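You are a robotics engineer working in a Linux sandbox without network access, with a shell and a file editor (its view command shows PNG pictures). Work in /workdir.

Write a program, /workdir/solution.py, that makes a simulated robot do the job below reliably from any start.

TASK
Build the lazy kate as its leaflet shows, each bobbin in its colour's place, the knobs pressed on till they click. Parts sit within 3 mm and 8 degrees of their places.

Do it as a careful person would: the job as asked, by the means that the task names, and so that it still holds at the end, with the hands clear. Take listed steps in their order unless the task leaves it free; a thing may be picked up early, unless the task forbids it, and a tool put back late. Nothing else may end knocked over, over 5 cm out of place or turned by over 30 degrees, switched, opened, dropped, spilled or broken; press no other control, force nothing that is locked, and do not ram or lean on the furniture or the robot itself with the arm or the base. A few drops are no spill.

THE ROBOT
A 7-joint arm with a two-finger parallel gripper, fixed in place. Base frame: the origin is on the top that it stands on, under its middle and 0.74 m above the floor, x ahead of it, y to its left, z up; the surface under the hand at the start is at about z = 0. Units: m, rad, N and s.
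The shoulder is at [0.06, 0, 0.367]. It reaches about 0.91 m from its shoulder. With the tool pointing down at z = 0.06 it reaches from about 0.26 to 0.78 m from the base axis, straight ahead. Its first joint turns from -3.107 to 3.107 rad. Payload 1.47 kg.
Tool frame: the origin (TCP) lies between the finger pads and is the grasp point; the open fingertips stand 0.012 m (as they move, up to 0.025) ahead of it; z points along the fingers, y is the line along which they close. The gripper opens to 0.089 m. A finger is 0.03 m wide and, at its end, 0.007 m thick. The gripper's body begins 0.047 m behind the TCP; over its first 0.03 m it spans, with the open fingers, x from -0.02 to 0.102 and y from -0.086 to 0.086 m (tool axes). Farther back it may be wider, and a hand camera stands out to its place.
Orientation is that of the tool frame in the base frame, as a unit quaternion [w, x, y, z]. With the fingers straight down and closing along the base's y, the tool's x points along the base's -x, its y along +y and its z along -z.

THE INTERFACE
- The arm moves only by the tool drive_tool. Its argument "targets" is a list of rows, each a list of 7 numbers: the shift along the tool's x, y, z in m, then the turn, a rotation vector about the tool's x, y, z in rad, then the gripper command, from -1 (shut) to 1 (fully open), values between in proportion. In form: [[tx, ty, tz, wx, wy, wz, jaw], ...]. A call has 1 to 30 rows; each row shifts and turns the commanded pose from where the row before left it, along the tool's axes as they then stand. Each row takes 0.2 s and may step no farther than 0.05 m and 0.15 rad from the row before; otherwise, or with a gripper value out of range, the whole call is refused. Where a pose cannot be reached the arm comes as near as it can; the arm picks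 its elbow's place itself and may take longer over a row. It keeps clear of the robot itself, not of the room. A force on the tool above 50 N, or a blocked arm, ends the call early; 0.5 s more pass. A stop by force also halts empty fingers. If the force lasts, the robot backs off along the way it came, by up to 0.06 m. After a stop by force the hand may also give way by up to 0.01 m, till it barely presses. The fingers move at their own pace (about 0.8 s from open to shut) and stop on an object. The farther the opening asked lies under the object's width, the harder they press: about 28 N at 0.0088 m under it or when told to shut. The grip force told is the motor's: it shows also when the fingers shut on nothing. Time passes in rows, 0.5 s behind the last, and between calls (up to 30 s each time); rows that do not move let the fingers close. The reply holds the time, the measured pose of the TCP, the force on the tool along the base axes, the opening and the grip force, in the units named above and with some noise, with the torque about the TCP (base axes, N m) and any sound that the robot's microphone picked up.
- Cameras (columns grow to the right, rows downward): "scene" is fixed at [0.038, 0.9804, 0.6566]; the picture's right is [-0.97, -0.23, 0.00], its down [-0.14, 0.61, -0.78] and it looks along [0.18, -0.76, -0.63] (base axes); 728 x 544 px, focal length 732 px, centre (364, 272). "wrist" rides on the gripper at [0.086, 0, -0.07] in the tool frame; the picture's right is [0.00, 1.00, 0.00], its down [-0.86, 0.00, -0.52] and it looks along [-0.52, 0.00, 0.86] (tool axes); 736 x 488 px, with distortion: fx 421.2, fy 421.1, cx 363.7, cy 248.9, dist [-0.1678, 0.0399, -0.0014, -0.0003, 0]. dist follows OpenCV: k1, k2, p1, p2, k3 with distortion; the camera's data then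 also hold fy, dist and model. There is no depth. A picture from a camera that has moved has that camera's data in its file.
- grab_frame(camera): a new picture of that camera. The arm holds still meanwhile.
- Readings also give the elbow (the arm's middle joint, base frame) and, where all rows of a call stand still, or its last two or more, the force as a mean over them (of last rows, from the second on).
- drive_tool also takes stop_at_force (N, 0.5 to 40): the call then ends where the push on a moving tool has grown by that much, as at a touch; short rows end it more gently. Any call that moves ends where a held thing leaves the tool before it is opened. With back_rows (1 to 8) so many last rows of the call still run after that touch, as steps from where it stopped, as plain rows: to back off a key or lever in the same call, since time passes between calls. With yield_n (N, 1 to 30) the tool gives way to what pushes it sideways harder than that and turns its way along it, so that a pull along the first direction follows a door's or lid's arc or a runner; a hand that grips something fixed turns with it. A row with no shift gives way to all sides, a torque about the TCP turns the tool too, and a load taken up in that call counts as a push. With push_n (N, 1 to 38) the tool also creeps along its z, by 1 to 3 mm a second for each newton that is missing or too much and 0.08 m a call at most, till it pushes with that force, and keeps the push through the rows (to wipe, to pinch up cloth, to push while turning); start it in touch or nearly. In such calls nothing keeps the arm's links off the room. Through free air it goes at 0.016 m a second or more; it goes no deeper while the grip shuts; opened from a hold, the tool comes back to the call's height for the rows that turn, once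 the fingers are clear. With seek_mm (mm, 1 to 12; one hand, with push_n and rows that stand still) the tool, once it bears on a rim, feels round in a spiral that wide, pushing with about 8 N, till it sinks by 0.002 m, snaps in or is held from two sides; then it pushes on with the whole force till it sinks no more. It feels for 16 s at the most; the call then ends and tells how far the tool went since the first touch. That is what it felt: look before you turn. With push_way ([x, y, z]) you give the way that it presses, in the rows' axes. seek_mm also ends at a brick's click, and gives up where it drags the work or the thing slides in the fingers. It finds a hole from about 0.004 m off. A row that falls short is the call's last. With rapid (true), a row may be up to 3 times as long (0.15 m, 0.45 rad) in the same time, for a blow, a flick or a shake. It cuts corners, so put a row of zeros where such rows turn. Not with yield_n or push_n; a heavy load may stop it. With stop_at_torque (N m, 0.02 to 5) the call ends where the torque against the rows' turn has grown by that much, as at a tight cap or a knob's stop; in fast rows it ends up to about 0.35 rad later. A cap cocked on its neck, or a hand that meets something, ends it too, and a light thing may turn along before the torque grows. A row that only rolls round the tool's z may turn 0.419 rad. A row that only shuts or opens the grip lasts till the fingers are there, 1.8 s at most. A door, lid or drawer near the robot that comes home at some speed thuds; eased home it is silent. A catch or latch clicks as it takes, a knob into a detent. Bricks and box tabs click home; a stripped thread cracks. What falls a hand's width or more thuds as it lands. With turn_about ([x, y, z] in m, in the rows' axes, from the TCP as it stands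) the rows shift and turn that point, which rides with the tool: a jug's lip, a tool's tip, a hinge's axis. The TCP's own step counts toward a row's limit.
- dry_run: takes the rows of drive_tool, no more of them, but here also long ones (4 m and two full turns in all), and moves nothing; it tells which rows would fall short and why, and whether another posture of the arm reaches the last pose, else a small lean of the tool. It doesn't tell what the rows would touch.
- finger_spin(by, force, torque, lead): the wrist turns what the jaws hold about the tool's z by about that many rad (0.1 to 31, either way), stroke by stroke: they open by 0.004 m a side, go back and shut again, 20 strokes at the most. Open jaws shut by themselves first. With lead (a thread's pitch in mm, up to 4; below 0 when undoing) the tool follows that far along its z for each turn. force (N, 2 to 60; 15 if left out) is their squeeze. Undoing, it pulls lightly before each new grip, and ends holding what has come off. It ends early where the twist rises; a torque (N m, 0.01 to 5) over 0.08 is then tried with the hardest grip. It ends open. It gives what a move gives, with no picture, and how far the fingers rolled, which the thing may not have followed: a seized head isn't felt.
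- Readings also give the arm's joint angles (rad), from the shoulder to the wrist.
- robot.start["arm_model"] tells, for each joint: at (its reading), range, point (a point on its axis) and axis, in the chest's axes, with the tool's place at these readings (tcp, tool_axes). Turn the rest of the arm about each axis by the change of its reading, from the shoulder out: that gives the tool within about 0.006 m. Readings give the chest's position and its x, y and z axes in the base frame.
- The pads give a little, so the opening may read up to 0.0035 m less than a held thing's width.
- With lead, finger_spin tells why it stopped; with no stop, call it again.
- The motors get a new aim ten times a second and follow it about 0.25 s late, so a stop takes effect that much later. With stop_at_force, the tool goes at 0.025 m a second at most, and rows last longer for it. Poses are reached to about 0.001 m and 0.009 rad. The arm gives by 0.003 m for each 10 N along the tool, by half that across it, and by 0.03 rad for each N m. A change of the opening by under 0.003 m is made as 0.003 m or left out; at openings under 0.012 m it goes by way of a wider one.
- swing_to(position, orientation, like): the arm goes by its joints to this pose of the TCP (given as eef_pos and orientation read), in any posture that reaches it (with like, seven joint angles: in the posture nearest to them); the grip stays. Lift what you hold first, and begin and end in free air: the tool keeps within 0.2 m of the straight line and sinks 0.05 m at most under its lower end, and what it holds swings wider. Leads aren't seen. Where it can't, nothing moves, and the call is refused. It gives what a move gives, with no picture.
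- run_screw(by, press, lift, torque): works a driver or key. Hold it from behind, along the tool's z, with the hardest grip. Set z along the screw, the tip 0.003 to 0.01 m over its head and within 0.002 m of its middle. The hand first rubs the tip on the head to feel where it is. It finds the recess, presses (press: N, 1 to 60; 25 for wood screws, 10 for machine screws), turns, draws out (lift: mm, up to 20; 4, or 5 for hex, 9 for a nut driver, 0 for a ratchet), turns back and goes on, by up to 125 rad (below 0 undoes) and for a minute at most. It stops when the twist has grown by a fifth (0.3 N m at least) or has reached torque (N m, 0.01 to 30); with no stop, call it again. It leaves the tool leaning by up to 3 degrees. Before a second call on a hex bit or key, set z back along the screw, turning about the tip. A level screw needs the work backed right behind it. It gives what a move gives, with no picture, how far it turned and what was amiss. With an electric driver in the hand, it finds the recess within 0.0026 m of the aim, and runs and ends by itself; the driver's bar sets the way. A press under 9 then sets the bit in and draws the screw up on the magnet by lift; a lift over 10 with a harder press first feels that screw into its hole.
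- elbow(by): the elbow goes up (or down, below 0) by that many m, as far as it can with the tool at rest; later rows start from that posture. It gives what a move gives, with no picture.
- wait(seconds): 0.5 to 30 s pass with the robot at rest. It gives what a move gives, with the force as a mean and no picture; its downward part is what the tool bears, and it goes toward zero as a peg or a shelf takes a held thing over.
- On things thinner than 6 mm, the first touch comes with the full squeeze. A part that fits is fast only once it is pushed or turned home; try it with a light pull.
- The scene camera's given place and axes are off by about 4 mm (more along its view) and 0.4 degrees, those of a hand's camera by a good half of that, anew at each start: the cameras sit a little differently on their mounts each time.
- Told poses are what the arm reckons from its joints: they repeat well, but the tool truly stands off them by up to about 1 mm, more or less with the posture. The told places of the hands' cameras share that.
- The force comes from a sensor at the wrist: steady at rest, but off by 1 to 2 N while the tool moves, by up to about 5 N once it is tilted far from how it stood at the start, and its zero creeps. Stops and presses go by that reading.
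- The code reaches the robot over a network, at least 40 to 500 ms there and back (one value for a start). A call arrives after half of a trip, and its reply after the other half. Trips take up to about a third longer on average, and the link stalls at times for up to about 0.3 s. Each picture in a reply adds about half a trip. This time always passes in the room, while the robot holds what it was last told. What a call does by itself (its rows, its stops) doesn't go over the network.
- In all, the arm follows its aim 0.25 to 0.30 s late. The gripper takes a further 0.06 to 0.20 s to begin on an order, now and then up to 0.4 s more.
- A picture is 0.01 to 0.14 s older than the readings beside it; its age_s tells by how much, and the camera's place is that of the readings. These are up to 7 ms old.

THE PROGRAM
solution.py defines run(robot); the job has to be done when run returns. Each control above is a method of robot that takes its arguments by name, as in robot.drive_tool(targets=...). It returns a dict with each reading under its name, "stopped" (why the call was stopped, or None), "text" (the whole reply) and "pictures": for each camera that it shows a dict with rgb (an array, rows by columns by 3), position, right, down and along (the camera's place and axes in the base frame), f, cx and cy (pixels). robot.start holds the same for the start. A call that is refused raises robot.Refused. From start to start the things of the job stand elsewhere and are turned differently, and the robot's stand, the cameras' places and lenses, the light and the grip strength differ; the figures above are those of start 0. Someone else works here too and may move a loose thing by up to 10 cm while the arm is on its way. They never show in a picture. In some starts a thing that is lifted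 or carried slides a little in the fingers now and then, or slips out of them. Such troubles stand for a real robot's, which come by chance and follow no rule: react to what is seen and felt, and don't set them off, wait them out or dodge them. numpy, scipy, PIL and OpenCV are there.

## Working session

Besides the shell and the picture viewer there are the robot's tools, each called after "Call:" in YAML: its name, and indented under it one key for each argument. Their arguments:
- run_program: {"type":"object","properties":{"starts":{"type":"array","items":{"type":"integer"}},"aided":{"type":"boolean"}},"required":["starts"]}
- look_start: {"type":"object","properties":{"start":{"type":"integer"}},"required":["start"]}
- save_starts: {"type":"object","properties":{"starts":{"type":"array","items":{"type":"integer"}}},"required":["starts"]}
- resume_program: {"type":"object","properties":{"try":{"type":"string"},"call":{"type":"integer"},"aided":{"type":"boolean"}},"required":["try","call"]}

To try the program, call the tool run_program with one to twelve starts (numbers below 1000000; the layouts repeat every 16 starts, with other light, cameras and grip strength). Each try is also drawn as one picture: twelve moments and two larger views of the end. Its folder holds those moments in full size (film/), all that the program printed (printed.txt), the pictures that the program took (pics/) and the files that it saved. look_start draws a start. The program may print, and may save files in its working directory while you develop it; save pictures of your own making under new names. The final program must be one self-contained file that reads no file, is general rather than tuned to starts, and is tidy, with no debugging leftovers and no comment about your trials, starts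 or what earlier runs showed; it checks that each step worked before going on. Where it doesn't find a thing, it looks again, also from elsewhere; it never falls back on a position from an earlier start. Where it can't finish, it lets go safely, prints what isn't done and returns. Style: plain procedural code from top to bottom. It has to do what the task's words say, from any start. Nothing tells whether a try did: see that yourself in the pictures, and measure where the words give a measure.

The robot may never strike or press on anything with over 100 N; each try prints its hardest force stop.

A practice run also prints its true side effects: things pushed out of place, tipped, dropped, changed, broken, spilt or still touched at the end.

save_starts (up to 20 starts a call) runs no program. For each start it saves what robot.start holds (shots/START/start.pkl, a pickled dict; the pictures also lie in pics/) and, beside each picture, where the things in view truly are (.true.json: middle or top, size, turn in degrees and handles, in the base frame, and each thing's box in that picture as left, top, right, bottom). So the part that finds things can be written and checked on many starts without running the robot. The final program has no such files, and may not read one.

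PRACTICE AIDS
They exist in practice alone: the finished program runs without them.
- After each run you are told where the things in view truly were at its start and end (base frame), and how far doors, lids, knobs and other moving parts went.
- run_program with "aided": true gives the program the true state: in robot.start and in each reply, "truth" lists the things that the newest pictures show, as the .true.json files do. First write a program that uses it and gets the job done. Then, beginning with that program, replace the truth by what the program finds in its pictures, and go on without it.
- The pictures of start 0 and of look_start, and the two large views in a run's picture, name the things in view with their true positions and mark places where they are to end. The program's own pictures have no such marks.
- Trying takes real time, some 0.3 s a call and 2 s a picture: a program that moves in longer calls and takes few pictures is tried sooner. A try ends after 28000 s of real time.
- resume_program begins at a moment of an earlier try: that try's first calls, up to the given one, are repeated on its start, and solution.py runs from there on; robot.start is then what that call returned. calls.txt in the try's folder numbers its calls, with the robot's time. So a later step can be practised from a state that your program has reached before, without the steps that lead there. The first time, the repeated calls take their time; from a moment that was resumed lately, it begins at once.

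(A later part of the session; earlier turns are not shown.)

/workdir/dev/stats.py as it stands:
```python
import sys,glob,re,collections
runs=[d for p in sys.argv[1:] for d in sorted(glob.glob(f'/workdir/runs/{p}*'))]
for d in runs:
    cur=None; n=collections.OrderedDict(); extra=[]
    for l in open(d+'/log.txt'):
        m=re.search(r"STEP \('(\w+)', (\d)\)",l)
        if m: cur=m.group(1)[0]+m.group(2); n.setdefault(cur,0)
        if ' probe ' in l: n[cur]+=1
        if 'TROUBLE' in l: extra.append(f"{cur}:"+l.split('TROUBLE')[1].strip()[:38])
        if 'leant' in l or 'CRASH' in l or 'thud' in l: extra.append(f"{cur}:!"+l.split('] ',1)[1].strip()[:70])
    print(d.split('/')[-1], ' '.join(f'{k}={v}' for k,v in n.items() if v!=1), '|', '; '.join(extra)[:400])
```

Call:
run_program:
  starts: [200,201,202,203,204,205,206,207,209,210,211,213]
  aided: true

```text
start 200: the program ran to its end; ended at 459 s after 209 calls; force stops 0; side effects: none; picture: runs/033_start200/film.png
truly, at the start (base frame, m): kate base middle [0.282, 0.112, 0.017], turned -88.0 degrees; bobbin rod middle [0.382, -0.12, 0.087], turned -90.0 degrees; leather brake disc middle [0.302, -0.118, 0.01], turned -90.0 degrees; plying bobbin middle [0.319, 0.424, 0.056], turned -168.0 degrees; bobbin rod middle [0.382, -0.19, 0.087], turned -90.0 degrees; leather brake disc middle [0.302, -0.19, 0.01], turned -90.0 degrees; plying bobbin middle [0.223, 0.484, 0.056], turned -156.0 degrees; bobbin rod middle [0.382, -0.26, 0.087], turned -90.0 degrees; leather brake disc middle [0.302, -0.262, 0.01], turned -90.0 degrees; plying bobbin middle [0.207, 0.394, 0.056], turned -89.0 degrees; yarn guide middle [0.35, 0.509, 0.068], turned -89.0 degrees; rod knob middle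 [0.227, -0.125, 0.019], turned -90.0 degrees; rod knob middle [0.2, -0.207, 0.019], turned 52.0 degrees; rod knob middle [0.25, -0.259, 0.019], turned 82.0 degrees; lazy kate leaflet middle [0.539, 0.158, 0.133], turned -92.0 degrees; lazy kate tray middle [0.276, 0.446, 0.015], turned -89.0 degrees
truly, at the end (base frame, m): kate base middle [0.282, 0.112, 0.017], turned -88.0 degrees; bobbin rod middle [0.304, 0.018, 0.089], turned -112.0 degrees; leather brake disc middle [0.302, -0.118, 0.01], turned -90.0 degrees; plying bobbin middle [0.319, 0.424, 0.056], turned -168.0 degrees; bobbin rod middle [0.297, 0.208, 0.089], turned -13.0 degrees; leather brake disc middle [0.302, -0.19, 0.01], turned -90.0 degrees; plying bobbin middle [0.223, 0.484, 0.056], turned -156.0 degrees; bobbin rod middle [0.3, 0.113, 0.089], turned -13.0 degrees; leather brake disc middle [0.302, -0.262, 0.01], turned -90.0 degrees; plying bobbin middle [0.207, 0.394, 0.056], turned -89.0 degrees; yarn guide middle [0.35, 0.509, 0.068], turned -89.0 degrees; rod knob middle [0.227, -0.125, 0.019], turned -90.0 degrees; rod knob middle [0.2, -0.207, 0.019], turned 52.0 degrees; rod knob middle [0.25, -0.259, 0.019], turned 83.0 degrees; lazy kate leaflet middle [0.539, 0.158, 0.133], turned -92.0 degrees; lazy kate tray middle [0.302, -0.19, 0.016], turned -90.0 degrees
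Trouble: a rod slipped out of the fingers.
RODS DONE

start 201: the program ran to its end; ended at 919 s after 375 calls; force stops 0; side effects: none; picture: runs/033_start201/film.png
truly, at the start (base frame, m): kate base middle [0.426, 0.027, 0.017], turned -139.0 degrees; bobbin rod middle [0.321, -0.218, 0.087], turned -139.0 degrees; leather brake disc middle [0.27, -0.156, 0.01], turned -139.0 degrees; plying bobbin middle [0.598, 0.156, 0.056], turned 55.0 degrees; bobbin rod middle [0.268, -0.264, 0.087], turned -139.0 degrees; leather brake disc middle [0.211, -0.189, 0.01], turned -18.0 degrees; plying bobbin middle [0.661, 0.275, 0.056], turned 139.0 degrees; bobbin rod middle [0.215, -0.31, 0.087], turned -139.0 degrees; leather brake disc middle [0.181, -0.272, 0.01], turned -116.0 degrees; plying bobbin middle [0.549, 0.25, 0.056], turned -136.0 degrees; yarn guide middle [0.73, 0.224, 0.068], turned -136.0 degrees; rod knob middle [0.148, -0.144, 0.019], turned -175.0 degrees; rod knob middle [0.081, -0.244, 0.013], turned 118.0 degrees; rod knob middle [0.079, -0.18, 0.019], turned -6.0 degrees; lazy kate leaflet middle [0.638, -0.114, 0.133], turned -136.0 degrees; lazy kate tray middle [0.216, -0.203, 0.016], turned -139.0 degrees
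truly, at the end (base frame, m): kate base middle [0.426, 0.027, 0.017], turned -139.0 degrees; bobbin rod middle [0.367, -0.049, 0.089], turned 18.0 degrees; leather brake disc middle [0.27, -0.156, 0.01], turned -139.0 degrees; plying bobbin middle [0.598, 0.156, 0.056], turned 55.0 degrees; bobbin rod middle [0.438, 0.013, 0.089], turned -94.0 degrees; leather brake disc middle [0.211, -0.189, 0.01], turned -18.0 degrees; plying bobbin middle [0.661, 0.275, 0.056], turned 139.0 degrees; bobbin rod middle [0.509, 0.076, 0.089], turned -67.0 degrees; leather brake disc middle [0.181, -0.272, 0.01], turned -117.0 degrees; plying bobbin middle [0.549, 0.25, 0.056], turned -137.0 degrees; yarn guide middle [0.73, 0.224, 0.068], turned -136.0 degrees; rod knob middle [0.147, -0.145, 0.019], turned -175.0 degrees; rod knob middle [0.081, -0.244, 0.013], turned 118.0 degrees; lazy kate tray middle [0.215, -0.204, 0.016], turned -139.0 degrees; lazy kate leaflet middle [0.638, -0.114, 0.133], turned -136.0 degrees
Trouble: a rod slipped out of the fingers.
Trouble: a rod cannot be brought to its place in this grip.
Trouble: a rod cannot be brought to its place in this grip.
RODS DONE

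start 202: the program ran to its end; ended at 1517 s after 329 calls; force stops 0; side effects: none; picture: runs/033_start202/film.png
truly, at the start (base frame, m): kate base middle [0.283, 0.014, 0.017], turned -93.0 degrees; bobbin rod middle [0.382, -0.22, 0.087], turned -90.0 degrees; leather brake disc middle [0.302, -0.218, 0.01], turned -90.0 degrees; plying bobbin middle [0.36, 0.268, 0.056], turned 135.0 degrees; bobbin rod middle [0.382, -0.29, 0.087], turned -90.0 degrees; leather brake disc middle [0.302, -0.29, 0.01], turned -90.0 degrees; plying bobbin middle [0.306, 0.379, 0.056], turned 68.0 degrees; bobbin rod middle [0.382, -0.36, 0.087], turned -90.0 degrees; leather brake disc middle [0.302, -0.362, 0.01], turned -90.0 degrees; plying bobbin middle [0.24, 0.252, 0.056], turned 112.0 degrees; yarn guide middle [0.378, 0.388, 0.068], turned -93.0 degrees; rod knob middle [0.238, -0.249, 0.019], turned -90.0 degrees; rod knob middle [0.255, -0.292, 0.019], turned -93.0 degrees; rod knob middle [0.203, -0.388, 0.019], turned 88.0 degrees; lazy kate leaflet middle [0.547, 0.01, 0.133], turned -90.0 degrees; lazy kate tray middle [0.302, -0.29, 0.016], turned -90.0 degrees
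truly, at the end (base frame, m): kate base middle [0.283, 0.014, 0.017], turned -93.0 degrees; bobbin rod middle [0.382, -0.22, 0.087], turned -90.0 degrees; leather brake disc middle [0.302, -0.218, 0.01], turned -90.0 degrees; plying bobbin middle [0.36, 0.268, 0.056], turned 135.0 degrees; bobbin rod middle [0.384, -0.282, 0.109], turned -88.0 degrees; leather brake disc middle [0.302, -0.29, 0.01], turned -90.0 degrees; plying bobbin middle [0.306, 0.379, 0.056], turned 68.0 degrees; bobbin rod middle [0.382, -0.36, 0.087], turned -90.0 degrees; leather brake disc middle [0.302, -0.362, 0.01], turned -90.0 degrees; yarn guide middle [0.378, 0.388, 0.068], turned -93.0 degrees; rod knob middle [0.238, -0.249, 0.019], turned -90.0 degrees; rod knob middle [0.255, -0.292, 0.019], turned -93.0 degrees; rod knob middle [0.203, -0.388, 0.019], turned 88.0 degrees; lazy kate tray middle [0.302, -0.29, 0.016], turned -90.0 degrees; lazy kate leaflet middle [0.547, 0.01, 0.133], turned -90.0 degrees
Trouble: a rod slipped out of the fingers.
Trouble: a rod was not found.
CRASH

start 203: the program ran to its end; ended at 545 s after 232 calls; force stops 0; side effects: none; picture: runs/033_start203/film.png
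truly, at the start (base frame, m): kate base middle [0.3, -0.095, 0.017], turned -133.0 degrees; bobbin rod middle [0.179, -0.3, 0.087], turned -133.0 degrees; leather brake disc middle [0.122, -0.244, 0.01], turned -133.0 degrees; plying bobbin middle [0.589, 0.043, 0.056], turned 73.0 degrees; bobbin rod middle [0.132, -0.352, 0.087], turned -133.0 degrees; leather brake disc middle [0.079, -0.319, 0.01], turned 57.0 degrees; plying bobbin middle [0.551, 0.193, 0.056], turned 40.0 degrees; bobbin rod middle [0.084, -0.403, 0.087], turned -133.0 degrees; leather brake disc middle [0.024, -0.35, 0.01], turned -133.0 degrees; plying bobbin middle [0.489, 0.125, 0.056], turned -145.0 degrees; yarn guide middle [0.636, 0.103, 0.068], turned -135.0 degrees; rod knob middle [0.062, -0.198, 0.019], turned -133.0 degrees; rod knob middle [0.018, -0.246, 0.019], turned -133.0 degrees; rod knob middle [-0.025, -0.277, 0.019], turned -105.0 degrees; lazy kate leaflet middle [0.497, -0.274, 0.133], turned -135.0 degrees; lazy kate tray middle [0.073, -0.297, 0.016], turned -133.0 degrees
truly, at the end (base frame, m): kate base middle [0.3, -0.095, 0.017], turned -133.0 degrees; bobbin rod middle [0.313, -0.107, 0.089], turned -87.0 degrees; leather brake disc middle [0.122, -0.244, 0.01], turned -133.0 degrees; plying bobbin middle [0.589, 0.043, 0.056], turned 73.0 degrees; bobbin rod middle [0.249, -0.177, 0.089], turned 161.0 degrees; leather brake disc middle [0.079, -0.319, 0.01], turned 57.0 degrees; plying bobbin middle [0.551, 0.193, 0.056], turned 40.0 degrees; bobbin rod middle [0.377, -0.037, 0.089], turned -57.0 degrees; leather brake disc middle [0.024, -0.35, 0.01], turned -133.0 degrees; plying bobbin middle [0.489, 0.125, 0.056], turned -145.0 degrees; yarn guide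 middle [0.636, 0.103, 0.068], turned -135.0 degrees; rod knob middle [0.062, -0.198, 0.019], turned -133.0 degrees; rod knob middle [0.018, -0.246, 0.019], turned -133.0 degrees; rod knob middle [-0.025, -0.277, 0.019], turned -105.0 degrees; lazy kate leaflet middle [0.497, -0.274, 0.133], turned -135.0 degrees; lazy kate tray middle [0.073, -0.297, 0.016], turned -133.0 degrees
Trouble: a rod slipped out of the fingers.
RODS DONE

start 204: the program ran to its end; ended at 422 s after 179 calls; force stops 0; side effects: none; picture: runs/033_start204/film.png
truly, at the start (base frame, m): kate base middle [0.292, 0.313, 0.017], turned -95.0 degrees; bobbin rod middle [0.383, 0.077, 0.087], turned -89.0 degrees; leather brake disc middle [0.303, 0.078, 0.01], turned -89.0 degrees; plying bobbin middle [0.305, 0.554, 0.056], turned 56.0 degrees; bobbin rod middle [0.384, 0.007, 0.087], turned -89.0 degrees; leather brake disc middle [0.304, 0.006, 0.01], turned -89.0 degrees; plying bobbin middle [0.284, 0.664, 0.056], turned 167.0 degrees; bobbin rod middle [0.385, -0.063, 0.087], turned -89.0 degrees; leather brake disc middle [0.305, -0.066, 0.01], turned -89.0 degrees; plying bobbin middle [0.198, 0.655, 0.056], turned 93.0 degrees; yarn guide middle [0.367, 0.675, 0.068], turned -90.0 degrees; rod knob middle [0.244, 0.044, 0.019], turned 98.0 degrees; rod knob middle [0.24, 0.003, 0.019], turned 78.0 degrees; rod knob middle [0.209, -0.047, 0.019], turned 27.0 degrees; lazy kate leaflet middle [0.547, 0.31, 0.133], turned -90.0 degrees; lazy kate tray middle [0.304, 0.006, 0.016], turned -89.0 degrees
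truly, at the end (base frame, m): kate base middle [0.292, 0.313, 0.017], turned -95.0 degrees; bobbin rod middle [0.301, 0.216, 0.089], turned 70.0 degrees; leather brake disc middle [0.303, 0.078, 0.01], turned -89.0 degrees; plying bobbin middle [0.305, 0.554, 0.056], turned 56.0 degrees; bobbin rod middle [0.31, 0.311, 0.089], turned -36.0 degrees; leather brake disc middle [0.304, 0.006, 0.01], turned -89.0 degrees; plying bobbin middle [0.284, 0.664, 0.056], turned 167.0 degrees; bobbin rod middle [0.319, 0.406, 0.089], turned -21.0 degrees; leather brake disc middle [0.305, -0.066, 0.01], turned -89.0 degrees; plying bobbin middle [0.198, 0.655, 0.056], turned 93.0 degrees; yarn guide middle [0.367, 0.675, 0.068], turned -90.0 degrees; rod knob middle [0.244, 0.044, 0.019], turned 98.0 degrees; rod knob middle [0.24, 0.003, 0.019], turned 78.0 degrees; rod knob middle [0.209, -0.047, 0.019], turned 27.0 degrees; lazy kate leaflet middle [0.547, 0.31, 0.133], turned -90.0 degrees; lazy kate tray middle [0.304, 0.006, 0.016], turned -89.0 degrees
Trouble: a rod slipped out of the fingers.
RODS DONE

start 205: the program ran to its end; ended at 573 s after 247 calls; force stops 0; side effects: none; picture: runs/033_start205/film.png
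truly, at the start (base frame, m): kate base middle [0.479, 0.08, 0.017], turned -138.0 degrees; bobbin rod middle [0.381, -0.131, 0.087], turned -136.0 degrees; leather brake disc middle [0.353, -0.087, 0.01], turned -124.0 degrees; plying bobbin middle [0.698, 0.191, 0.056], turned -67.0 degrees; bobbin rod middle [0.331, -0.18, 0.087], turned -136.0 degrees; leather brake disc middle [0.287, -0.149, 0.01], turned 128.0 degrees; plying bobbin middle [0.723, 0.359, 0.056], turned -135.0 degrees; bobbin rod middle [0.28, -0.228, 0.087], turned -136.0 degrees; leather brake disc middle [0.223, -0.172, 0.01], turned -136.0 degrees; plying bobbin middle [0.66, 0.302, 0.056], turned -101.0 degrees; yarn guide middle [0.812, 0.28, 0.068], turned -135.0 degrees; rod knob middle [0.161, -0.138, 0.019], turned -175.0 degrees; rod knob middle [0.236, -0.065, 0.019], turned 55.0 degrees; rod knob middle [0.197, -0.093, 0.019], turned -166.0 degrees
truly, at the end (base frame, m): kate base middle [0.479, 0.08, 0.017], turned -138.0 degrees; bobbin rod middle [0.491, 0.066, 0.089], turned -102.0 degrees; leather brake disc middle [0.353, -0.087, 0.01], turned -124.0 degrees; plying bobbin middle [0.698, 0.191, 0.056], turned -67.0 degrees; bobbin rod middle [0.42, 0.002, 0.089], turned 18.0 degrees; leather brake disc middle [0.287, -0.15, 0.01], turned 128.0 degrees; plying bobbin middle [0.723, 0.359, 0.056], turned -135.0 degrees; bobbin rod middle [0.561, 0.13, 0.089], turned -78.0 degrees; leather brake disc middle [0.223, -0.173, 0.01], turned -136.0 degrees; plying bobbin middle [0.66, 0.302, 0.056], turned -101.0 degrees; yarn guide middle [0.812, 0.28, 0.068], turned -135.0 degrees; rod knob middle [0.16, -0.138, 0.019], turned -175.0 degrees; rod knob middle [0.236,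 -0.065, 0.019], turned 55.0 degrees; rod knob middle [0.197, -0.093, 0.019], turned -166.0 degrees; lazy kate tray middle [0.274, -0.123, 0.016], turned -136.0 degrees; lazy kate leaflet middle [0.696, -0.085, 0.133], turned -134.0 degrees
Trouble: a rod slipped out of the fingers.
Trouble: a rod slipped out of the fingers.
RODS DONE

start 206: the program ran to its end; ended at 815 s after 317 calls; force stops 2, the hardest at 83 N; side effects: none; picture: runs/033_start206/film.png
truly, at the start (base frame, m): kate base middle [0.337, -0.047, 0.017], turned -125.0 degrees; bobbin rod middle [0.245, -0.292, 0.087], turned -135.0 degrees; leather brake disc middle [0.19, -0.234, 0.01], turned -135.0 degrees; plying bobbin middle [0.603, 0.142, 0.056], turned 16.0 degrees; bobbin rod middle [0.196, -0.342, 0.087], turned -135.0 degrees; leather brake disc middle [0.149, -0.295, 0.01], turned 64.0 degrees; plying bobbin middle [0.561, 0.283, 0.056], turned 160.0 degrees; bobbin rod middle [0.147, -0.391, 0.087], turned -135.0 degrees; leather brake disc middle [0.089, -0.336, 0.01], turned -135.0 degrees; plying bobbin middle [0.505, 0.199, 0.056], turned 126.0 degrees; yarn guide middle [0.675, 0.171, 0.068], turned -131.0 degrees; rod knob middle [0.132, -0.186, 0.019], turned -135.0 degrees; rod knob middle [0.003, -0.214, 0.013], turned -17.0 degrees; rod knob middle [0.073, -0.268, 0.019], turned 105.0 degrees; lazy kate tray middle [0.578, 0.174, 0.015], turned -131.0 degrees
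truly, at the end (base frame, m): kate base middle [0.337, -0.047, 0.017], turned -125.0 degrees; bobbin rod middle [0.406, 0.021, 0.089], turned -65.0 degrees; leather brake disc middle [0.19, -0.234, 0.01], turned -135.0 degrees; plying bobbin middle [0.602, 0.143, 0.056], turned 14.0 degrees; bobbin rod middle [0.352, -0.057, 0.089], turned -61.0 degrees; leather brake disc middle [0.149, -0.295, 0.01], turned 64.0 degrees; plying bobbin middle [0.561, 0.283, 0.056], turned 160.0 degrees; bobbin rod middle [0.297, -0.135, 0.089], turned -179.0 degrees; leather brake disc middle [0.088, -0.336, 0.01], turned -135.0 degrees; plying bobbin middle [0.505, 0.199, 0.056], turned 126.0 degrees; yarn guide middle [0.675, 0.171, 0.068], turned -131.0 degrees; rod knob middle [0.132, -0.186, 0.019], turned -135.0 degrees; rod knob middle [0.003, -0.214, 0.013], turned -17.0 degrees; rod knob middle [0.073, -0.268, 0.019], turned 105.0 degrees; lazy kate leaflet middle [0.545, -0.239, 0.133], turned -134.0 degrees; lazy kate tray middle [0.139, -0.285, 0.016], turned -135.0 degrees
Trouble: the arm did not get to where it was sent.
Trouble: the arm was stopped on its way.
Trouble: a rod slipped out of the fingers.
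RODS DONE

start 207: the program ran to its end; ended at 314 s after 149 calls; force stops 0; side effects: none; picture: runs/033_start207/film.png
truly, at the start (base frame, m): kate base middle [0.267, -0.001, 0.017], turned -94.0 degrees; bobbin rod middle [0.354, -0.222, 0.087], turned -90.0 degrees; leather brake disc middle [0.274, -0.22, 0.01], turned -90.0 degrees; plying bobbin middle [0.378, 0.32, 0.056], turned 80.0 degrees; bobbin rod middle [0.353, -0.292, 0.087], turned -90.0 degrees; leather brake disc middle [0.273, -0.292, 0.01], turned -90.0 degrees; plying bobbin middle [0.263, 0.397, 0.056], turned -161.0 degrees; bobbin rod middle [0.353, -0.362, 0.087], turned -90.0 degrees; leather brake disc middle [0.273, -0.364, 0.01], turned -90.0 degrees; plying bobbin middle [0.234, 0.26, 0.056], turned 100.0 degrees; yarn guide middle [0.352, 0.396, 0.068], turned -86.0 degrees; rod knob middle [0.199, -0.226, 0.019], turned -90.0 degrees; rod knob middle [0.214, -0.378, 0.019], turned 110.0 degrees; rod knob middle [0.189, -0.341, 0.019], turned 126.0 degrees; lazy kate leaflet middle [0.55, 0.014, 0.133], turned -91.0 degrees; lazy kate tray middle [0.282, 0.328, 0.015], turned -86.0 degrees
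truly, at the end (base frame, m): kate base middle [0.267, -0.001, 0.017], turned -94.0 degrees; bobbin rod middle [0.278, -0.097, 0.089], turned -86.0 degrees; leather brake disc middle [0.273, -0.22, 0.01], turned -90.0 degrees; plying bobbin middle [0.378, 0.32, 0.056], turned 80.0 degrees; bobbin rod middle [0.291, 0.092, 0.089], turned -19.0 degrees; leather brake disc middle [0.273, -0.292, 0.01], turned -90.0 degrees; plying bobbin middle [0.263, 0.397, 0.056], turned -161.0 degrees; bobbin rod middle [0.284, -0.002, 0.089], turned -64.0 degrees; leather brake disc middle [0.273, -0.364, 0.01], turned -90.0 degrees; plying bobbin middle [0.234, 0.26, 0.056], turned 100.0 degrees; yarn guide middle [0.352, 0.396, 0.068], turned -86.0 degrees; rod knob middle [0.198, -0.226, 0.019], turned -90.0 degrees; rod knob middle [0.214, -0.378, 0.019], turned 110.0 degrees; rod knob middle [0.189, -0.341, 0.019], turned 126.0 degrees; lazy kate tray middle [0.273, -0.292, 0.016], turned -90.0 degrees; lazy kate leaflet middle [0.55, 0.014, 0.133], turned -91.0 degrees
Trouble: a rod slipped out of the fingers.
RODS DONE

start 209: the program ran to its end; ended at 429 s after 194 calls; force stops 0; side effects: none; picture: runs/033_start209/film.png
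truly, at the start (base frame, m): kate base middle [0.278, 0.098, 0.017], turned -90.0 degrees; bobbin rod middle [0.364, -0.139, 0.087], turned -89.0 degrees; leather brake disc middle [0.284, -0.139, 0.01], turned -89.0 degrees; plying bobbin middle [0.354, 0.386, 0.056], turned -112.0 degrees; bobbin rod middle [0.365, -0.209, 0.087], turned -89.0 degrees; leather brake disc middle [0.285, -0.211, 0.01], turned -89.0 degrees; plying bobbin middle [0.284, 0.519, 0.056], turned 165.0 degrees; bobbin rod middle [0.367, -0.279, 0.087], turned -89.0 degrees; leather brake disc middle [0.31, -0.277, 0.01], turned 63.0 degrees; plying bobbin middle [0.175, 0.379, 0.056], turned 93.0 degrees; yarn guide middle [0.352, 0.505, 0.068], turned -93.0 degrees; rod knob middle [0.209, -0.148, 0.019], turned -89.0 degrees; rod knob middle [0.223, -0.201, 0.019], turned -14.0 degrees; rod knob middle [0.2, -0.264, 0.019], turned -165.0 degrees; lazy kate tray middle [0.274, 0.447, 0.015], turned -93.0 degrees
truly, at the end (base frame, m): kate base middle [0.278, 0.098, 0.017], turned -90.0 degrees; bobbin rod middle [0.296, 0.098, 0.089], turned -44.0 degrees; leather brake disc middle [0.284, -0.139, 0.01], turned -89.0 degrees; plying bobbin middle [0.354, 0.386, 0.056], turned -112.0 degrees; bobbin rod middle [0.297, 0.004, 0.089], turned 88.0 degrees; leather brake disc middle [0.285, -0.211, 0.01], turned -89.0 degrees; plying bobbin middle [0.284, 0.519, 0.056], turned 165.0 degrees; bobbin rod middle [0.296, 0.193, 0.089], turned 0.0 degrees; leather brake disc middle [0.31, -0.276, 0.01], turned 63.0 degrees; plying bobbin middle [0.175, 0.379, 0.056], turned 93.0 degrees; yarn guide middle [0.352, 0.505, 0.068], turned -93.0 degrees; rod knob middle [0.209, -0.147,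 0.019], turned -89.0 degrees; rod knob middle [0.223, -0.201, 0.019], turned -14.0 degrees; rod knob middle [0.2, -0.264, 0.019], turned -165.0 degrees; lazy kate leaflet middle [0.543, 0.073, 0.133], turned -93.0 degrees; lazy kate tray middle [0.286, -0.211, 0.016], turned -89.0 degrees
Trouble: a rod slipped out of the fingers.
RODS DONE

start 210: the program ran to its end; ended at 469 s after 203 calls; force stops 0; side effects: none; picture: runs/033_start210/film.png
truly, at the start (base frame, m): kate base middle [0.291, -0.076, 0.017], turned -131.0 degrees; bobbin rod middle [0.193, -0.337, 0.087], turned -134.0 degrees; leather brake disc middle [0.137, -0.28, 0.01], turned -134.0 degrees; plying bobbin middle [0.557, 0.033, 0.056], turned 168.0 degrees; bobbin rod middle [0.144, -0.387, 0.087], turned -134.0 degrees; leather brake disc middle [0.087, -0.332, 0.01], turned -134.0 degrees; plying bobbin middle [0.546, 0.183, 0.056], turned -135.0 degrees; bobbin rod middle [0.095, -0.438, 0.087], turned -134.0 degrees; leather brake disc middle [0.036, -0.383, 0.01], turned -134.0 degrees; plying bobbin middle [0.501, 0.125, 0.056], turned -135.0 degrees; yarn guide middle [0.636, 0.103, 0.068], turned -135.0 degrees; rod knob middle [0.078, -0.233, 0.019], turned -134.0 degrees; rod knob middle [0.033, -0.28, 0.019], turned -134.0 degrees; rod knob middle [0.019, -0.323, 0.019], turned -42.0 degrees; lazy kate tray middle [0.539, 0.112, 0.015], turned -135.0 degrees; lazy kate leaflet middle [0.509, -0.271, 0.133], turned -137.0 degrees
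truly, at the end (base frame, m): kate base middle [0.291, -0.076, 0.017], turned -131.0 degrees; bobbin rod middle [0.305, -0.088, 0.089], turned -85.0 degrees; leather brake disc middle [0.137, -0.28, 0.01], turned -134.0 degrees; plying bobbin middle [0.557, 0.033, 0.056], turned 168.0 degrees; bobbin rod middle [0.367, -0.016, 0.089], turned -55.0 degrees; leather brake disc middle [0.087, -0.332, 0.01], turned -134.0 degrees; plying bobbin middle [0.546, 0.183, 0.056], turned -135.0 degrees; bobbin rod middle [0.243, -0.16, 0.089], turned -158.0 degrees; leather brake disc middle [0.036, -0.383, 0.01], turned -134.0 degrees; plying bobbin middle [0.501, 0.125, 0.056], turned -135.0 degrees; yarn guide middle [0.636, 0.103, 0.068], turned -135.0 degrees; rod knob middle [0.078, -0.233, 0.019], turned -134.0 degrees; rod knob middle [0.033, -0.28, 0.019], turned -134.0 degrees; rod knob middle [0.019, -0.323, 0.019], turned -42.0 degrees; lazy kate leaflet middle [0.509, -0.271, 0.133], turned -137.0 degrees; lazy kate tray middle [0.087, -0.332, 0.016], turned -134.0 degrees
Trouble: a rod slipped out of the fingers.
RODS DONE

start 211: the program ran to its end; ended at 1517 s after 350 calls; force stops 1, the hardest at 50 N; side effects: none; picture: runs/033_start211/film.png
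truly, at the start (base frame, m): kate base middle [0.277, 0.2, 0.017], turned -91.0 degrees; bobbin rod middle [0.376, -0.06, 0.087], turned -103.0 degrees; leather brake disc middle [0.299, -0.04, 0.01], turned -103.0 degrees; plying bobbin middle [0.36, 0.453, 0.056], turned -75.0 degrees; bobbin rod middle [0.36, -0.128, 0.087], turned -103.0 degrees; leather brake disc middle [0.181, -0.145, 0.01], turned -180.0 degrees; plying bobbin middle [0.259, 0.602, 0.056], turned 49.0 degrees; bobbin rod middle [0.343, -0.196, 0.087], turned -103.0 degrees; leather brake disc middle [0.258, -0.157, 0.01], turned -134.0 degrees; plying bobbin middle [0.259, 0.483, 0.056], turned -31.0 degrees; yarn guide middle [0.365, 0.586, 0.068], turned -88.0 degrees; rod knob middle [0.235, -0.067, 0.019], turned 103.0 degrees; rod knob middle [0.189, -0.221, 0.013], turned 100.0 degrees; rod knob middle [0.182, -0.088, 0.019], turned 100.0 degrees; lazy kate leaflet middle [0.547, 0.21, 0.133], turned -90.0 degrees; lazy kate tray middle [0.292, 0.522, 0.015], turned -88.0 degrees
truly, at the end (base frame, m): kate base middle [0.277, 0.2, 0.017], turned -91.0 degrees; bobbin rod middle [0.376, -0.06, 0.087], turned -103.0 degrees; leather brake disc middle [0.298, -0.04, 0.01], turned -103.0 degrees; plying bobbin middle [0.36, 0.453, 0.056], turned -75.0 degrees; bobbin rod middle [0.375, -0.003, 0.016], turned 16.0 degrees; leather brake disc middle [0.181, -0.145, 0.01], turned -180.0 degrees; plying bobbin middle [0.259, 0.602, 0.056], turned 49.0 degrees; bobbin rod middle [0.343, -0.196, 0.087], turned -103.0 degrees; leather brake disc middle [0.258, -0.157, 0.01], turned -134.0 degrees; plying bobbin middle [0.259, 0.483, 0.056], turned -31.0 degrees; yarn guide middle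 [0.365, 0.586, 0.068], turned -88.0 degrees; rod knob middle [0.234, -0.067, 0.019], turned 103.0 degrees; rod knob middle [0.189, -0.221, 0.013], turned 100.0 degrees; rod knob middle [0.182, -0.088, 0.019], turned 100.0 degrees; lazy kate tray middle [0.282, -0.11, 0.016], turned -103.0 degrees
Trouble: a rod slipped out of the fingers.
CRASH

start 213: the program ran to its end; ended at 466 s after 185 calls; force stops 0; side effects: none; picture: runs/033_start213/film.png
truly, at the start (base frame, m): kate base middle [0.289, 0.021, 0.017], turned -87.0 degrees; bobbin rod middle [0.382, -0.22, 0.087], turned -90.0 degrees; leather brake disc middle [0.302, -0.218, 0.01], turned -90.0 degrees; plying bobbin middle [0.383, 0.253, 0.056], turned -86.0 degrees; bobbin rod middle [0.382, -0.29, 0.087], turned -90.0 degrees; leather brake disc middle [0.302, -0.29, 0.01], turned -90.0 degrees; plying bobbin middle [0.261, 0.389, 0.056], turned -177.0 degrees; bobbin rod middle [0.382, -0.36, 0.087], turned -90.0 degrees; leather brake disc middle [0.302, -0.362, 0.01], turned -90.0 degrees; plying bobbin middle [0.243, 0.229, 0.056], turned 9.0 degrees; yarn guide middle [0.377, 0.372, 0.068], turned -90.0 degrees; rod knob middle [0.227, -0.225, 0.019], turned -90.0 degrees; rod knob middle [0.209, -0.31, 0.019], turned -119.0 degrees; rod knob middle [0.242, -0.386, 0.019], turned -113.0 degrees; lazy kate leaflet middle [0.553, 0.052, 0.133], turned -90.0 degrees; lazy kate tray middle [0.302, 0.31, 0.015], turned -90.0 degrees
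truly, at the end (base frame, m): kate base middle [0.289, 0.021, 0.017], turned -87.0 degrees; bobbin rod middle [0.307, 0.021, 0.089], turned -56.0 degrees; leather brake disc middle [0.302, -0.218, 0.01], turned -90.0 degrees; plying bobbin middle [0.383, 0.253, 0.056], turned -86.0 degrees; bobbin rod middle [0.313, -0.073, 0.089], turned 19.0 degrees; leather brake disc middle [0.302, -0.29, 0.01], turned -90.0 degrees; plying bobbin middle [0.261, 0.389, 0.056], turned -177.0 degrees; bobbin rod middle [0.302, 0.116, 0.089], turned -27.0 degrees; leather brake disc middle [0.302, -0.362, 0.01], turned -90.0 degrees; plying bobbin middle [0.243, 0.229, 0.056], turned 9.0 degrees; yarn guide middle [0.377, 0.372, 0.068], turned -90.0 degrees; rod knob middle [0.227, -0.225, 0.019], turned -90.0 degrees; rod knob middle [0.209, -0.31, 0.019], turned -119.0 degrees; rod knob middle [0.242, -0.386, 0.019], turned -113.0 degrees; lazy kate leaflet middle [0.553, 0.052, 0.133], turned -90.0 degrees; lazy kate tray middle [0.302, -0.29, 0.016], turned -90.0 degrees
Trouble: a rod slipped out of the fingers.
RODS DONE
```

```bash
cd /workdir; python3 dev/stats.py 033; for s in 206 211 201; do echo == $s; grep -v "settle\|  aim\|locate\|candidates\|\]    " runs/033_start$s/log.txt | cut -c1-250 | head -48; done
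```

```text
033_start200 r1=2 d0=0 | r1:a rod slipped out of the fingers
033_start201 r2=20 d0=0 | r1:a rod slipped out of the fingers; r2:a rod cannot be brought to its place i; r2:a rod cannot be brought to its place i
033_start202 r0=0 | r0:a rod slipped out of the fingers; r0:a rod was not found; r0:!CRASH ^^   File "solution.py", line 803, in look_round     return [loo
033_start203 r2=9 d0=0 | r2:a rod slipped out of the fingers
033_start204 r2=3 d0=0 | r0:a rod slipped out of the fingers
033_start205 d0=0 | r0:a rod slipped out of the fingers; r2:!! drive_tool {'heard': 'thud'}; r2:a rod slipped out of the fingers
033_start206 r2=10 d0=0 | r1:the arm did not get to where it was se; r1:the arm was stopped on its way; r2:!! drive_tool {'heard': 'thud'}; r2:a rod slipped out of the fingers
033_start207 d0=0 | r2:a rod slipped out of the fingers
033_start209 r0=2 d0=0 | r2:a rod slipped out of the fingers
033_start210 r1=2 r2=2 d0=0 | r1:!! drive_tool {'heard': 'thud'}; r1:a rod slipped out of the fingers
033_start211 r0=0 | r0:!! drive_tool {'heard': 'thud'}; r0:a rod slipped out of the fingers; r0:!CRASH ))   File "solution.py", line 803, in look_round     return [loo
033_start213 d0=0 | r0:!! drive_tool {'heard': 'thud'}; r0:a rod slipped out of the fingers
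== 206
[50 146s] mount [0.91, 0.05, 2.28, -2.78, 0.96, -2.67]
[50 146s] STEP ('rod', 0)
[50 146s] plan True
[59 164s] PUT hold [-0.48, 0.0, 125.4] axis [-0.0, -0.0, -1.0] level [0.0, 0.0, 1.0]
[63 170s] hold 0.81 [-1.2  0.7  0.1] -0.1 0.84 [-2.   0.6  1.9] -0.5
[68 185s] probe True [0.32, 0.46, -18.13] 3
[69 186s] down [0.68, 0.51, -0.34]
[72 190s] STEP ('rod', 1)
[72 190s] plan True
[79 205s] PUT hold [0.02, 0.69, 126.0] axis [-0.0, 0.0, -1.0] level [0.0, 0.0, 1.0]
[84 210s]   ! drive_tool {'stopped in row 5': 'the force on the tool passed its limit at 52 N (the readings are from after the stop); the commanded pose is now the measured one'}
[84 212s] TROUBLE the arm did not get to where it was sent
[107 262s] STEP ('rod', 1)
[107 262s] PUT hold [0.02, 0.69, 126.0] axis [-0.0, 0.0, -1.0] level [0.0, 0.0, 1.0]
[108 267s] TROUBLE the arm was stopped on its way
[140 336s] STEP ('rod', 1)
[140 336s] HUNT rod [0.52, -0.02, 0.0] [([0.406, 0.021, 0.089], 0) ([0.196, -0.342, 0.087], 0) ([0.607, -0.002, 0.007], 93)]
[152 392s] stray rod 0.64 [606.88, -3.9, 6.6] [0.72/93 0.72/93 0.72/93 0.66/93 0.66/93 0.63/92]
[152 392s] plan True
[161 441s] PUT hold [0.4, 0.69, 124.8] axis [-0.0, 0.0, -1.0] level [0.0, 0.0, 1.0]
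[165 446s] hold 0.86 [-2.2  0.2  0.1] -0.2 0.85 [-2.9  0.2  1.3] -0.8
[170 461s] probe True [0.48, -0.06, -17.64] 3
[171 463s] down [1.54, 0.18, -0.04]
[174 466s] STEP ('rod', 2)
[174 466s] plan False
[174 466s] stage True
[189 506s] plan True
[197 523s] PUT hold [-66.65, 0.78, 66.38] axis [0.87, 0.0, -0.5] level [0.54, 0.0, 0.84]
[199 526s]   ! drive_tool {'heard': 'thud'}
[199 528s] SLIPPER ('rod', 2) [311.52, -46.08, 155.48]
[200 531s] TROUBLE a rod slipped out of the fingers
[228 592s] STEP ('rod', 2)
[228 592s] HUNT rod [0.33, -0.08, 0.18] [([0.406, 0.021, 0.089], 0) ([0.352, -0.057, 0.089], 0) ([0.388, 0.076, 0.039], 94)]
[240 647s] stray rod 0.63 [388.21, 74.07, 40.6] [0.70/93 0.70/93 0.69/94 0.68/94 0.67/93 0.67/94]
[240 647s] plan True
[250 694s] PUT hold [19.77, 0.78, 59.57] axis [-0.61, -0.0, -0.79] level [-0.82, 0.0, 0.57]
[258 706s] hold 0.67 [-1.2  0.3 -1.9] 0.1 0.75 [ 0.8  0.2 -5.8] -1.9
[261 716s] probe False [-0.27, 0.32, 0.18] 3
[263 717s] hold 0.46 [-0.   0.3 -0.1] 0.0 0.52 [-2.1  0.2  4.4] 3.1
[263 717s] hold 0.46 [-0.   0.3 -0.1] 0.0 0.55 [ 7.8  0.1 -6.3] 12.2
[266 724s] probe False [0.5, -1.48, 0.35] 3
[268 725s] hold 0.50 [0.  0.3 0. ] 0.0 0.57 [ 5.7  0.2 -3. ] 13.8
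[268 725s] hold 0.50 [0.  0.3 0. ] 0.0 0.58 [ 6.1  0.2 -3.4] 14.0
[271 733s] probe False [0.54, -0.26, 0.35] 3
[273 734s] hold 0.47 [-0.   0.1  0. ] -0.0 0.58 [ 6.3  0.1 -3.4] 15.3
[273 734s] hold 0.47 [-0.   0.1  0. ] -0.0 0.58 [ 6.5  0.1 -3.8] 14.3
[276 741s] probe False [-0.52, -1.17, 0.44] 3
[278 742s] hold 0.51 [ 0.1  0.1 -0. ] 0.1 0.57 [ 5.9  0.1 -3. ] 15.0
== 211
[28 76s] refused [-0.4, -1.18, 0.16, 2.87, -0.13, 1.22, 0.93] [0.04, -0.48, 0.11, 2.57, -0.16, 0.93, 1.05]
[31 80s] refused [-1.07, -0.95, -0.25, 2.79, 0.32, 1.39, -1.81] [-0.34, -1.17, 0.11, 2.87, -0.19, 1.23, 0.98]
[31 80s] refused [-0.84, -1.38, -0.2, 2.99, 0.14, 1.22, -0.85] [-0.34, -1.17, 0.11, 2.87, -0.19, 1.23, 0.98]
[32 82s] refused [-1.07, -0.95, -0.25, 2.79, 0.32, 1.39, -1.81] [-0.59, -0.55, -0.04, 2.66, 0.03, 0.62, -0.13]
[32 82s] refused [-0.93, -1.23, -0.26, 2.92, 0.22, 1.27, -1.27] [-0.59, -0.55, -0.04, 2.66, 0.03, 0.62, -0.13]
[32 82s] refused [-0.84, -1.38, -0.2, 2.99, 0.14, 1.22, -0.85] [-0.59, -0.55, -0.04, 2.66, 0.03, 0.62, -0.13]
[32 82s] refused [-0.76, -1.45, -0.14, 3.01, 0.09, 1.2, -0.56] [-0.59, -0.55, -0.04, 2.66, 0.03, 0.62, -0.13]
[33 84s] refused [-1.07, -0.95, -0.25, 2.79, 0.32, 1.39, -1.81] [-0.56, -0.56, -0.14, 2.66, 0.13, 0.62, -0.44]
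[33 84s] refused [-0.93, -1.23, -0.26, 2.92, 0.22, 1.27, -1.27] [-0.56, -0.56, -0.14, 2.66, 0.13, 0.62, -0.44]
[33 84s] refused [-0.87, -1.34, -0.23, 2.97, 0.17, 1.23, -0.99] [-0.56, -0.56, -0.14, 2.66, 0.13, 0.62, -0.44]
[33 84s] refused [-0.8, -1.42, -0.17, 3.0, 0.12, 1.2, -0.71] [-0.56, -0.56, -0.14, 2.66, 0.13, 0.62, -0.44]
[33 84s] refused [-0.76, -1.45, -0.14, 3.01, 0.09, 1.2, -0.56] [-0.56, -0.56, -0.14, 2.66, 0.13, 0.62, -0.44]
[34 88s] refused [-1.07, -0.95, -0.25, 2.79, 0.32, 1.39, -1.81] [-0.38, -1.56, -0.53, 2.98, -0.36, 1.28, -0.39]
[34 88s] refused [-0.97, -1.16, -0.27, 2.89, 0.25, 1.29, -1.41] [-0.38, -1.56, -0.53, 2.98, -0.36, 1.28, -0.39]
[34 88s] refused [-0.9, -1.28, -0.25, 2.95, 0.2, 1.25, -1.13] [-0.38, -1.56, -0.53, 2.98, -0.36, 1.28, -0.39]
[34 88s] refused [-0.87, -1.34, -0.23, 2.97, 0.17, 1.23, -0.99] [-0.38, -1.56, -0.53, 2.98, -0.36, 1.28, -0.39]
[35 90s] refused [-1.07, -0.95, -0.25, 2.79, 0.32, 1.39, -1.81] [-0.31, -1.56, -0.7, 2.91, -0.42, 1.34, -0.65]
[35 90s] refused [-1.0, -1.09, -0.27, 2.86, 0.28, 1.32, -1.55] [-0.31, -1.56, -0.7, 2.91, -0.42, 1.34, -0.65]
[35 90s] refused [-0.97, -1.16, -0.27, 2.89, 0.25, 1.29, -1.41] [-0.31, -1.56, -0.7, 2.91, -0.42, 1.34, -0.65]
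[36 92s] refused [-1.07, -0.95, -0.25, 2.79, 0.32, 1.39, -1.81] [-0.21, -1.54, -0.83, 2.81, -0.45, 1.43, -0.89]
[56 139s] mount [0.87, -0.77, -0.78, 0.49, -2.92, -0.17]
[56 139s] STEP ('rod', 0)
[56 139s] plan True
[65 156s] PUT hold [-0.08, 0.0, 125.5] axis [0.0, -0.0, -1.0] level [0.0, 0.0, 1.0]
[67 158s]   ! drive_tool {'heard': 'thud'}
[67 160s] SLIPPER ('rod', 0) [384.96, -68.8, 192.3]
[68 162s] TROUBLE a rod slipped out of the fingers
[95 215s] STEP ('rod', 0)
[95 215s] HUNT rod [0.4, -0.01, 0.17] [([0.376, -0.06, 0.087], 0) ([0.375, -0.003, 0.016], 100) ([0.343, -0.196, 0.087], 0)]
[107 267s] stray rod 0.39 [345.26, 214.86, 6.6] [0.27/91 0.27/89 0.26/88 0.25/93 0.24/93 0.23/90]
[113 305s] stray rod 0.38 [374.3, -2.82, 16.47] [0.49/99 0.47/99 0.43/100 0.31/81 0.30/81 0.25/80]
[125 384s] stray rod 0.40 [344.99, 195.11, 6.6] [0.28/93 0.26/94 0.22/91 0.22/91 0.21/89 0.20/93]
[138 464s] stray rod 0.34 [692.32, 136.75, 6.6] [0.32/118 0.29/93 0.25/93 0.24/123 0.21/62 0.17/93]
[152 511s]   ! drive_tool {'stopped in row 3': 'the force on the tool passed its limit at 50 N (the readings are from after the stop); the commanded pose is now the measured one'}
[153 512s] stray rod 0.30 [543.24, 83.2, 8.62] []
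[167 575s] stray rod 0.40 [682.02, -25.36, 6.6] [0.24/93 0.24/94 0.19/93 0.15/86 0.14/93]
[173 607s] stray rod 0.32 [735.27, -370.83, 6.6] [0.30/93 0.28/81 0.23/93 0.21/99 0.17/93]
[185 684s] stray rod 0.44 [207.42, -413.22, 6.6] [0.39/93 0.38/89 0.35/93 0.33/91 0.33/93]
[191 716s] stray rod 0.42 [285.81, -413.25, 6.6] [0.42/93 0.40/90 0.35/93 0.35/90 0.32/93]
[197 747s] stray rod 0.41 [147.96, -413.6, 6.6] [0.44/93 0.41/93 0.38/93]
[203 778s] stray rod 0.35 [399.46, -409.91, 6.6] [0.44/93 0.39/93 0.37/93]
[222 893s] stray rod 0.30 [345.57, 152.88, 6.6] [0.30/90 0.30/90 0.27/92 0.25/90 0.24/93 0.24/93]
[236 969s] stray rod 0.44 [674.24, -255.91, 8.72] [0.31/80 0.31/93 0.30/81 0.27/93 0.25/93]
[242 1003s] stray rod 0.44 [408.78, -417.92, 6.6] [0.38/93 0.38/93 0.23/93]
[248 1036s] stray rod 0.37 [622.54, -413.11, 6.6] [0.36/93 0.32/93 0.31/93]
[254 1065s] stray rod 0.31 [508.48, -417.74, 6.6] [0.37/93 0.37/93 0.35/93]
[266 1140s] stray rod 0.45 [180.11, -413.5, 6.6] [0.45/90 0.45/90 0.42/89 0.42/93 0.41/93 0.39/91]
[272 1174s] stray rod 0.44 [123.5, -413.33, 6.6] [0.44/93 0.43/93 0.41/91 0.39/94 0.37/86 0.36/93]
== 201
[28 85s] refused [-0.83, -1.28, 0.16, 2.9, -0.13, 1.3, 0.94] [-0.53, -0.5, 0.1, 2.58, -0.17, 0.93, 1.05]
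[29 87s] refused [-0.83, -1.28, 0.16, 2.9, -0.13, 1.3, 0.94] [-0.81, -0.59, 0.14, 2.62, -0.2, 0.92, 1.0]
[30 89s] refused [-0.83, -1.28, 0.16, 2.9, -0.13, 1.3, 0.94] [-0.89, -0.57, 0.14, 2.6, -0.21, 0.92, 0.99]
[31 91s] refused [-0.83, -1.28, 0.16, 2.9, -0.13, 1.3, 0.94] [-0.95, -0.57, 0.17, 2.6, -0.21, 0.9, 0.97]
[33 94s] refused [-1.14, -1.28, -0.16, 2.9, 0.13, 1.3, -0.94] [-0.34, -1.27, -0.16, 2.87, -0.49, 1.44, 1.33]
[33 94s] refused [-1.04, -1.43, -0.06, 2.97, 0.04, 1.27, -0.27] [-0.34, -1.27, -0.16, 2.87, -0.49, 1.44, 1.33]
[34 100s] refused [-1.14, -1.28, -0.16, 2.9, 0.13, 1.3, -0.94] [-0.98, -0.55, 0.02, 2.62, -0.05, 0.73, 0.16]
[34 100s] refused [-1.08, -1.39, -0.1, 2.95, 0.08, 1.28, -0.54] [-0.98, -0.55, 0.02, 2.62, -0.05, 0.73, 0.16]
[34 100s] refused [-1.04, -1.43, -0.06, 2.97, 0.04, 1.27, -0.27] [-0.98, -0.55, 0.02, 2.62, -0.05, 0.73, 0.16]
[35 103s] refused [-1.14, -1.28, -0.16, 2.9, 0.13, 1.3, -0.94] [-0.96, -0.57, -0.05, 2.63, 0.02, 0.74, -0.13]
[35 103s] refused [-1.11, -1.36, -0.13, 2.93, 0.09, 1.29, -0.68] [-0.96, -0.57, -0.05, 2.63, 0.02, 0.74, -0.13]
[35 103s] refused [-1.06, -1.41, -0.08, 2.96, 0.06, 1.27, -0.41] [-0.96, -0.57, -0.05, 2.63, 0.02, 0.74, -0.13]
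[35 103s] refused [-1.04, -1.43, -0.06, 2.97, 0.04, 1.27, -0.27] [-0.96, -0.57, -0.05, 2.63, 0.02, 0.74, -0.13]
[56 167s] mount [-1.41, 2.41, 0.0, 2.84, 2.44, -1.14]
[56 167s] STEP ('rod', 0)
[56 167s] plan True
[65 188s] PUT hold [-0.43, 0.0, 125.1] axis [-0.0, 0.0, -1.0] level [0.0, 0.0, 1.0]
[70 195s] hold 0.76 [2.6 0.7 0.3] 0.1 0.73 [1.3 0.7 4.9] 1.3
[74 210s] probe False [-0.0, 0.11, -14.41] 3
[75 211s] down [1.2, 1.16, 2.8]
[78 216s] STEP ('rod', 1)
[78 216s] plan True
[87 236s] PUT hold [-0.25, 0.7, 125.5] axis [0.0, 0.0, -1.0] level [0.0, 0.0, 1.0]
[89 239s] SLIPPER ('rod', 1) [348.49, -190.26, 82.2]
[90 242s] TROUBLE a rod slipped out of the fingers
[117 302s] STEP ('rod', 1)
[117 302s] HUNT rod [0.39, -0.14, 0.08] [([0.438, -0.118, 0.007], 93) ([0.268, -0.264, 0.087], 0) ([0.509, 0.076, 0.089], 0)]
[129 359s] stray rod 0.71 [435.16, -120.04, 6.6] [0.78/93 0.78/93 0.78/93 0.72/93 0.71/93 0.71/93]
[129 359s] plan True
[138 407s] PUT hold [1.26, 0.7, 125.6] axis [-0.0, 0.0, -1.0] level [0.0, 0.0, 1.0]
[142 413s] hold 0.83 [-1.8  0.2  0.1] -0.2 0.83 [-1.8  0.2  0.2] -0.1
[147 429s] probe True [-0.2, -0.0, -18.18] 3
[148 431s] down [0.86, 0.14, -1.48]
[151 435s] STEP ('rod', 2)
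[151 435s] plan True
[160 459s] PUT hold [-32.41, 0.78, 45.59] axis [0.86, 0.0, -0.5] level [0.54, 0.0, 0.84]
[167 473s] hold 0.88 [ 3.1 -0.1 -2. ] 0.2 0.87 [ 2.1 -0.1 -0.7] 0.4
[172 485s] probe False [0.18, -0.26, 2.25] 3
[174 486s] hold 0.58 [ 0.8 -0.1 -0.5] 0.3 0.58 [-3.  -0.1  7.7] 2.8
[177 493s] probe False [-0.68, -0.34, -0.01] 3
[179 494s] hold 0.60 [ 0.4 -0.1 -0.2] 0.2 0.63 [-10.9  -0.1  14.9] 3.5
[181 498s] probe False [0.79, -0.68, 0.4] 3
[183 500s] hold 0.55 [-0.3 -0.5  0.3] -0.0 0.56 [-9.  -0.6 14.1] 3.4
[186 506s] probe False [1.19, -0.17, -0.68] 3
[188 507s] hold 0.53 [ 2.6 -0.6 -1.6] 0.0 0.53 [-9.7 -0.6 13.7] 3.3
[189 510s] TROUBLE a rod cannot be brought to its place in this grip
[210 561s] STEP ('rod', 2)
[210 561s] PUT hold [-28.0, 0.62, 43.79] axis [0.86, 0.0, -0.51] level [0.54, 0.0, 0.84]
```

```bash
cd /workdir; for s in 202; do echo == $s; grep -v "settle\|  aim\|candidates\|\]    " runs/033_start$s/log.txt | cut -c1-250 | head -50; done
```

```text
== 202
[49 136s] mount [1.53, -2.33, -1.57, -0.29, -2.57, -2.66]
[49 136s] STEP ('rod', 0)
[49 136s] plan True
[53 143s] locate rod 0.69 [0.29, -0.19, 0.0]
[59 155s] PUT hold [0.95, 0.0, 124.2] axis [-0.0, -0.0, -1.0] level [0.0, 0.0, 1.0]
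[61 158s] SLIPPER ('rod', 0) [382.51, -292.25, 87.3]
[62 161s] TROUBLE a rod slipped out of the fingers
[70 178s] locate base 0.95 [0.24, -0.34, 0.0]
[77 189s] locate tray 0.96 [-0.19, 0.38, 0.0]
[85 206s] locate tray 0.96 [0.4, 0.29, 0.0]
[85 206s] locate bobbin 0.79 [0.4, -0.41, 0.0]
[85 206s] locate bobbin 0.76 [0.46, -0.21, 0.0]
[85 206s] locate bobbin 0.72 [0.59, -0.22, 0.0]
[85 206s] locate disc 0.92 [-0.22, -0.45, 0.0]
[85 206s] locate disc 0.90 [-0.11, -0.67, 0.0]
[85 206s] locate disc 0.91 [-0.22, -0.39, 0.0]
[85 206s] locate knob 0.88 [-0.05, -0.84, 0.0]
[85 206s] locate knob 0.87 [-0.2, -0.77, 0.0]
[85 206s] locate knob 0.82 [-0.32, -0.27, 0.0]
[85 206s] locate rod 0.58 [-0.24, -0.55, 0.0]
[85 206s] locate rod 0.31 [7.52, 12.89, 0.0]
[91 218s] locate rod 0.30 [1.25, 7.88, 0.0]
[91 218s] locate rod 0.52 [0.22, -0.67, 0.0]
[91 218s] locate guide 0.59 [0.71, 0.09, 0.0]
[91 218s] STEP ('rod', 0)
[91 218s] HUNT rod [0.4, -0.26, 0.14] [([0.382, -0.22, 0.087], 0) ([0.384, -0.282, 0.109], 0) ([0.382, -0.36, 0.087], 0)]
[103 273s] stray rod 0.33 [188.53, -330.3, 12.6] [0.12/93 0.11/93 0.11/79 0.03/90 0.03/90]
[122 398s] stray rod 0.38 [677.42, -283.83, 6.6] [0.27/93 0.23/93 0.17/93]
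[128 432s] stray rod 0.35 [676.98, -456.51, 6.6] [0.39/95 0.32/93 0.31/93 0.27/93 0.19/85]
[140 506s] stray rod 0.42 [676.37, -322.46, 8.66] [0.31/93 0.27/93 0.23/93]
[146 538s] stray rod 0.35 [681.3, -4.8, 6.6] [0.28/90 0.24/93 0.23/93 0.23/93 0.21/90]
[152 568s] stray rod 0.30 [667.91, -252.52, 6.6] [0.33/93 0.33/91 0.23/93 0.23/89 0.22/93]
[173 691s] stray rod 0.46 [101.1, -616.42, 6.6] [0.47/93 0.42/92 0.42/91 0.39/93 0.39/90 0.38/93]
[179 722s] stray rod 0.44 [370.56, -616.4, 6.6] [0.39/93 0.37/93 0.36/93 0.33/87 0.29/93]
[185 750s] stray rod 0.40 [316.37, -616.44, 6.6] [0.45/93 0.34/93 0.30/93]
[191 781s] stray rod 0.36 [410.98, -616.53, 6.6] [0.45/93 0.38/93 0.36/94 0.34/93 0.29/86]
[203 856s] stray rod 0.31 [-129.44, -411.1, 6.6] [0.31/93 0.29/93 0.25/93]
[219 938s] stray rod 0.33 [555.74, 135.61, 14.67] [0.21/90 0.20/90 0.19/98 0.14/90 0.13/90 0.13/82]
[241 1062s] stray rod 0.51 [118.04, -617.62, 6.6] [0.40/93 0.37/91 0.37/89 0.36/87 0.33/93 0.30/93]
[247 1096s] stray rod 0.38 [37.43, -617.24, 6.6] [0.40/93 0.40/90 0.39/93 0.37/93 0.37/90]
[254 1133s] stray rod 0.31 [-120.64, -708.09, 21.47] [0.32/93 0.27/93 0.26/60 0.25/89 0.21/91 0.21/93]
[268 1210s] stray rod 0.31 [675.83, 393.82, 6.6] [0.33/93 0.30/93 0.25/93 0.19/96 0.17/84]
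[281 1288s] stray rod 0.35 [-127.26, 451.33, 6.6] [0.31/93 0.30/93 0.28/90 0.25/93 0.23/90]
[293 1362s] TROUBLE a rod was not found
[302 1410s] locate base 0.95 [-0.23, 0.05, 0.0]
[309 1421s] locate tray 0.96 [-0.01, -0.03, 0.0]
[316 1437s] locate tray 0.97 [0.25, 0.33, 0.0]
[316 1437s] locate bobbin 0.80 [0.05, 0.05, 0.0]
[316 1437s] locate bobbin 0.77 [-0.12, 0.02, 0.0]
[316 1437s] locate bobbin 0.73 [-0.03, -0.07, 0.0]
```

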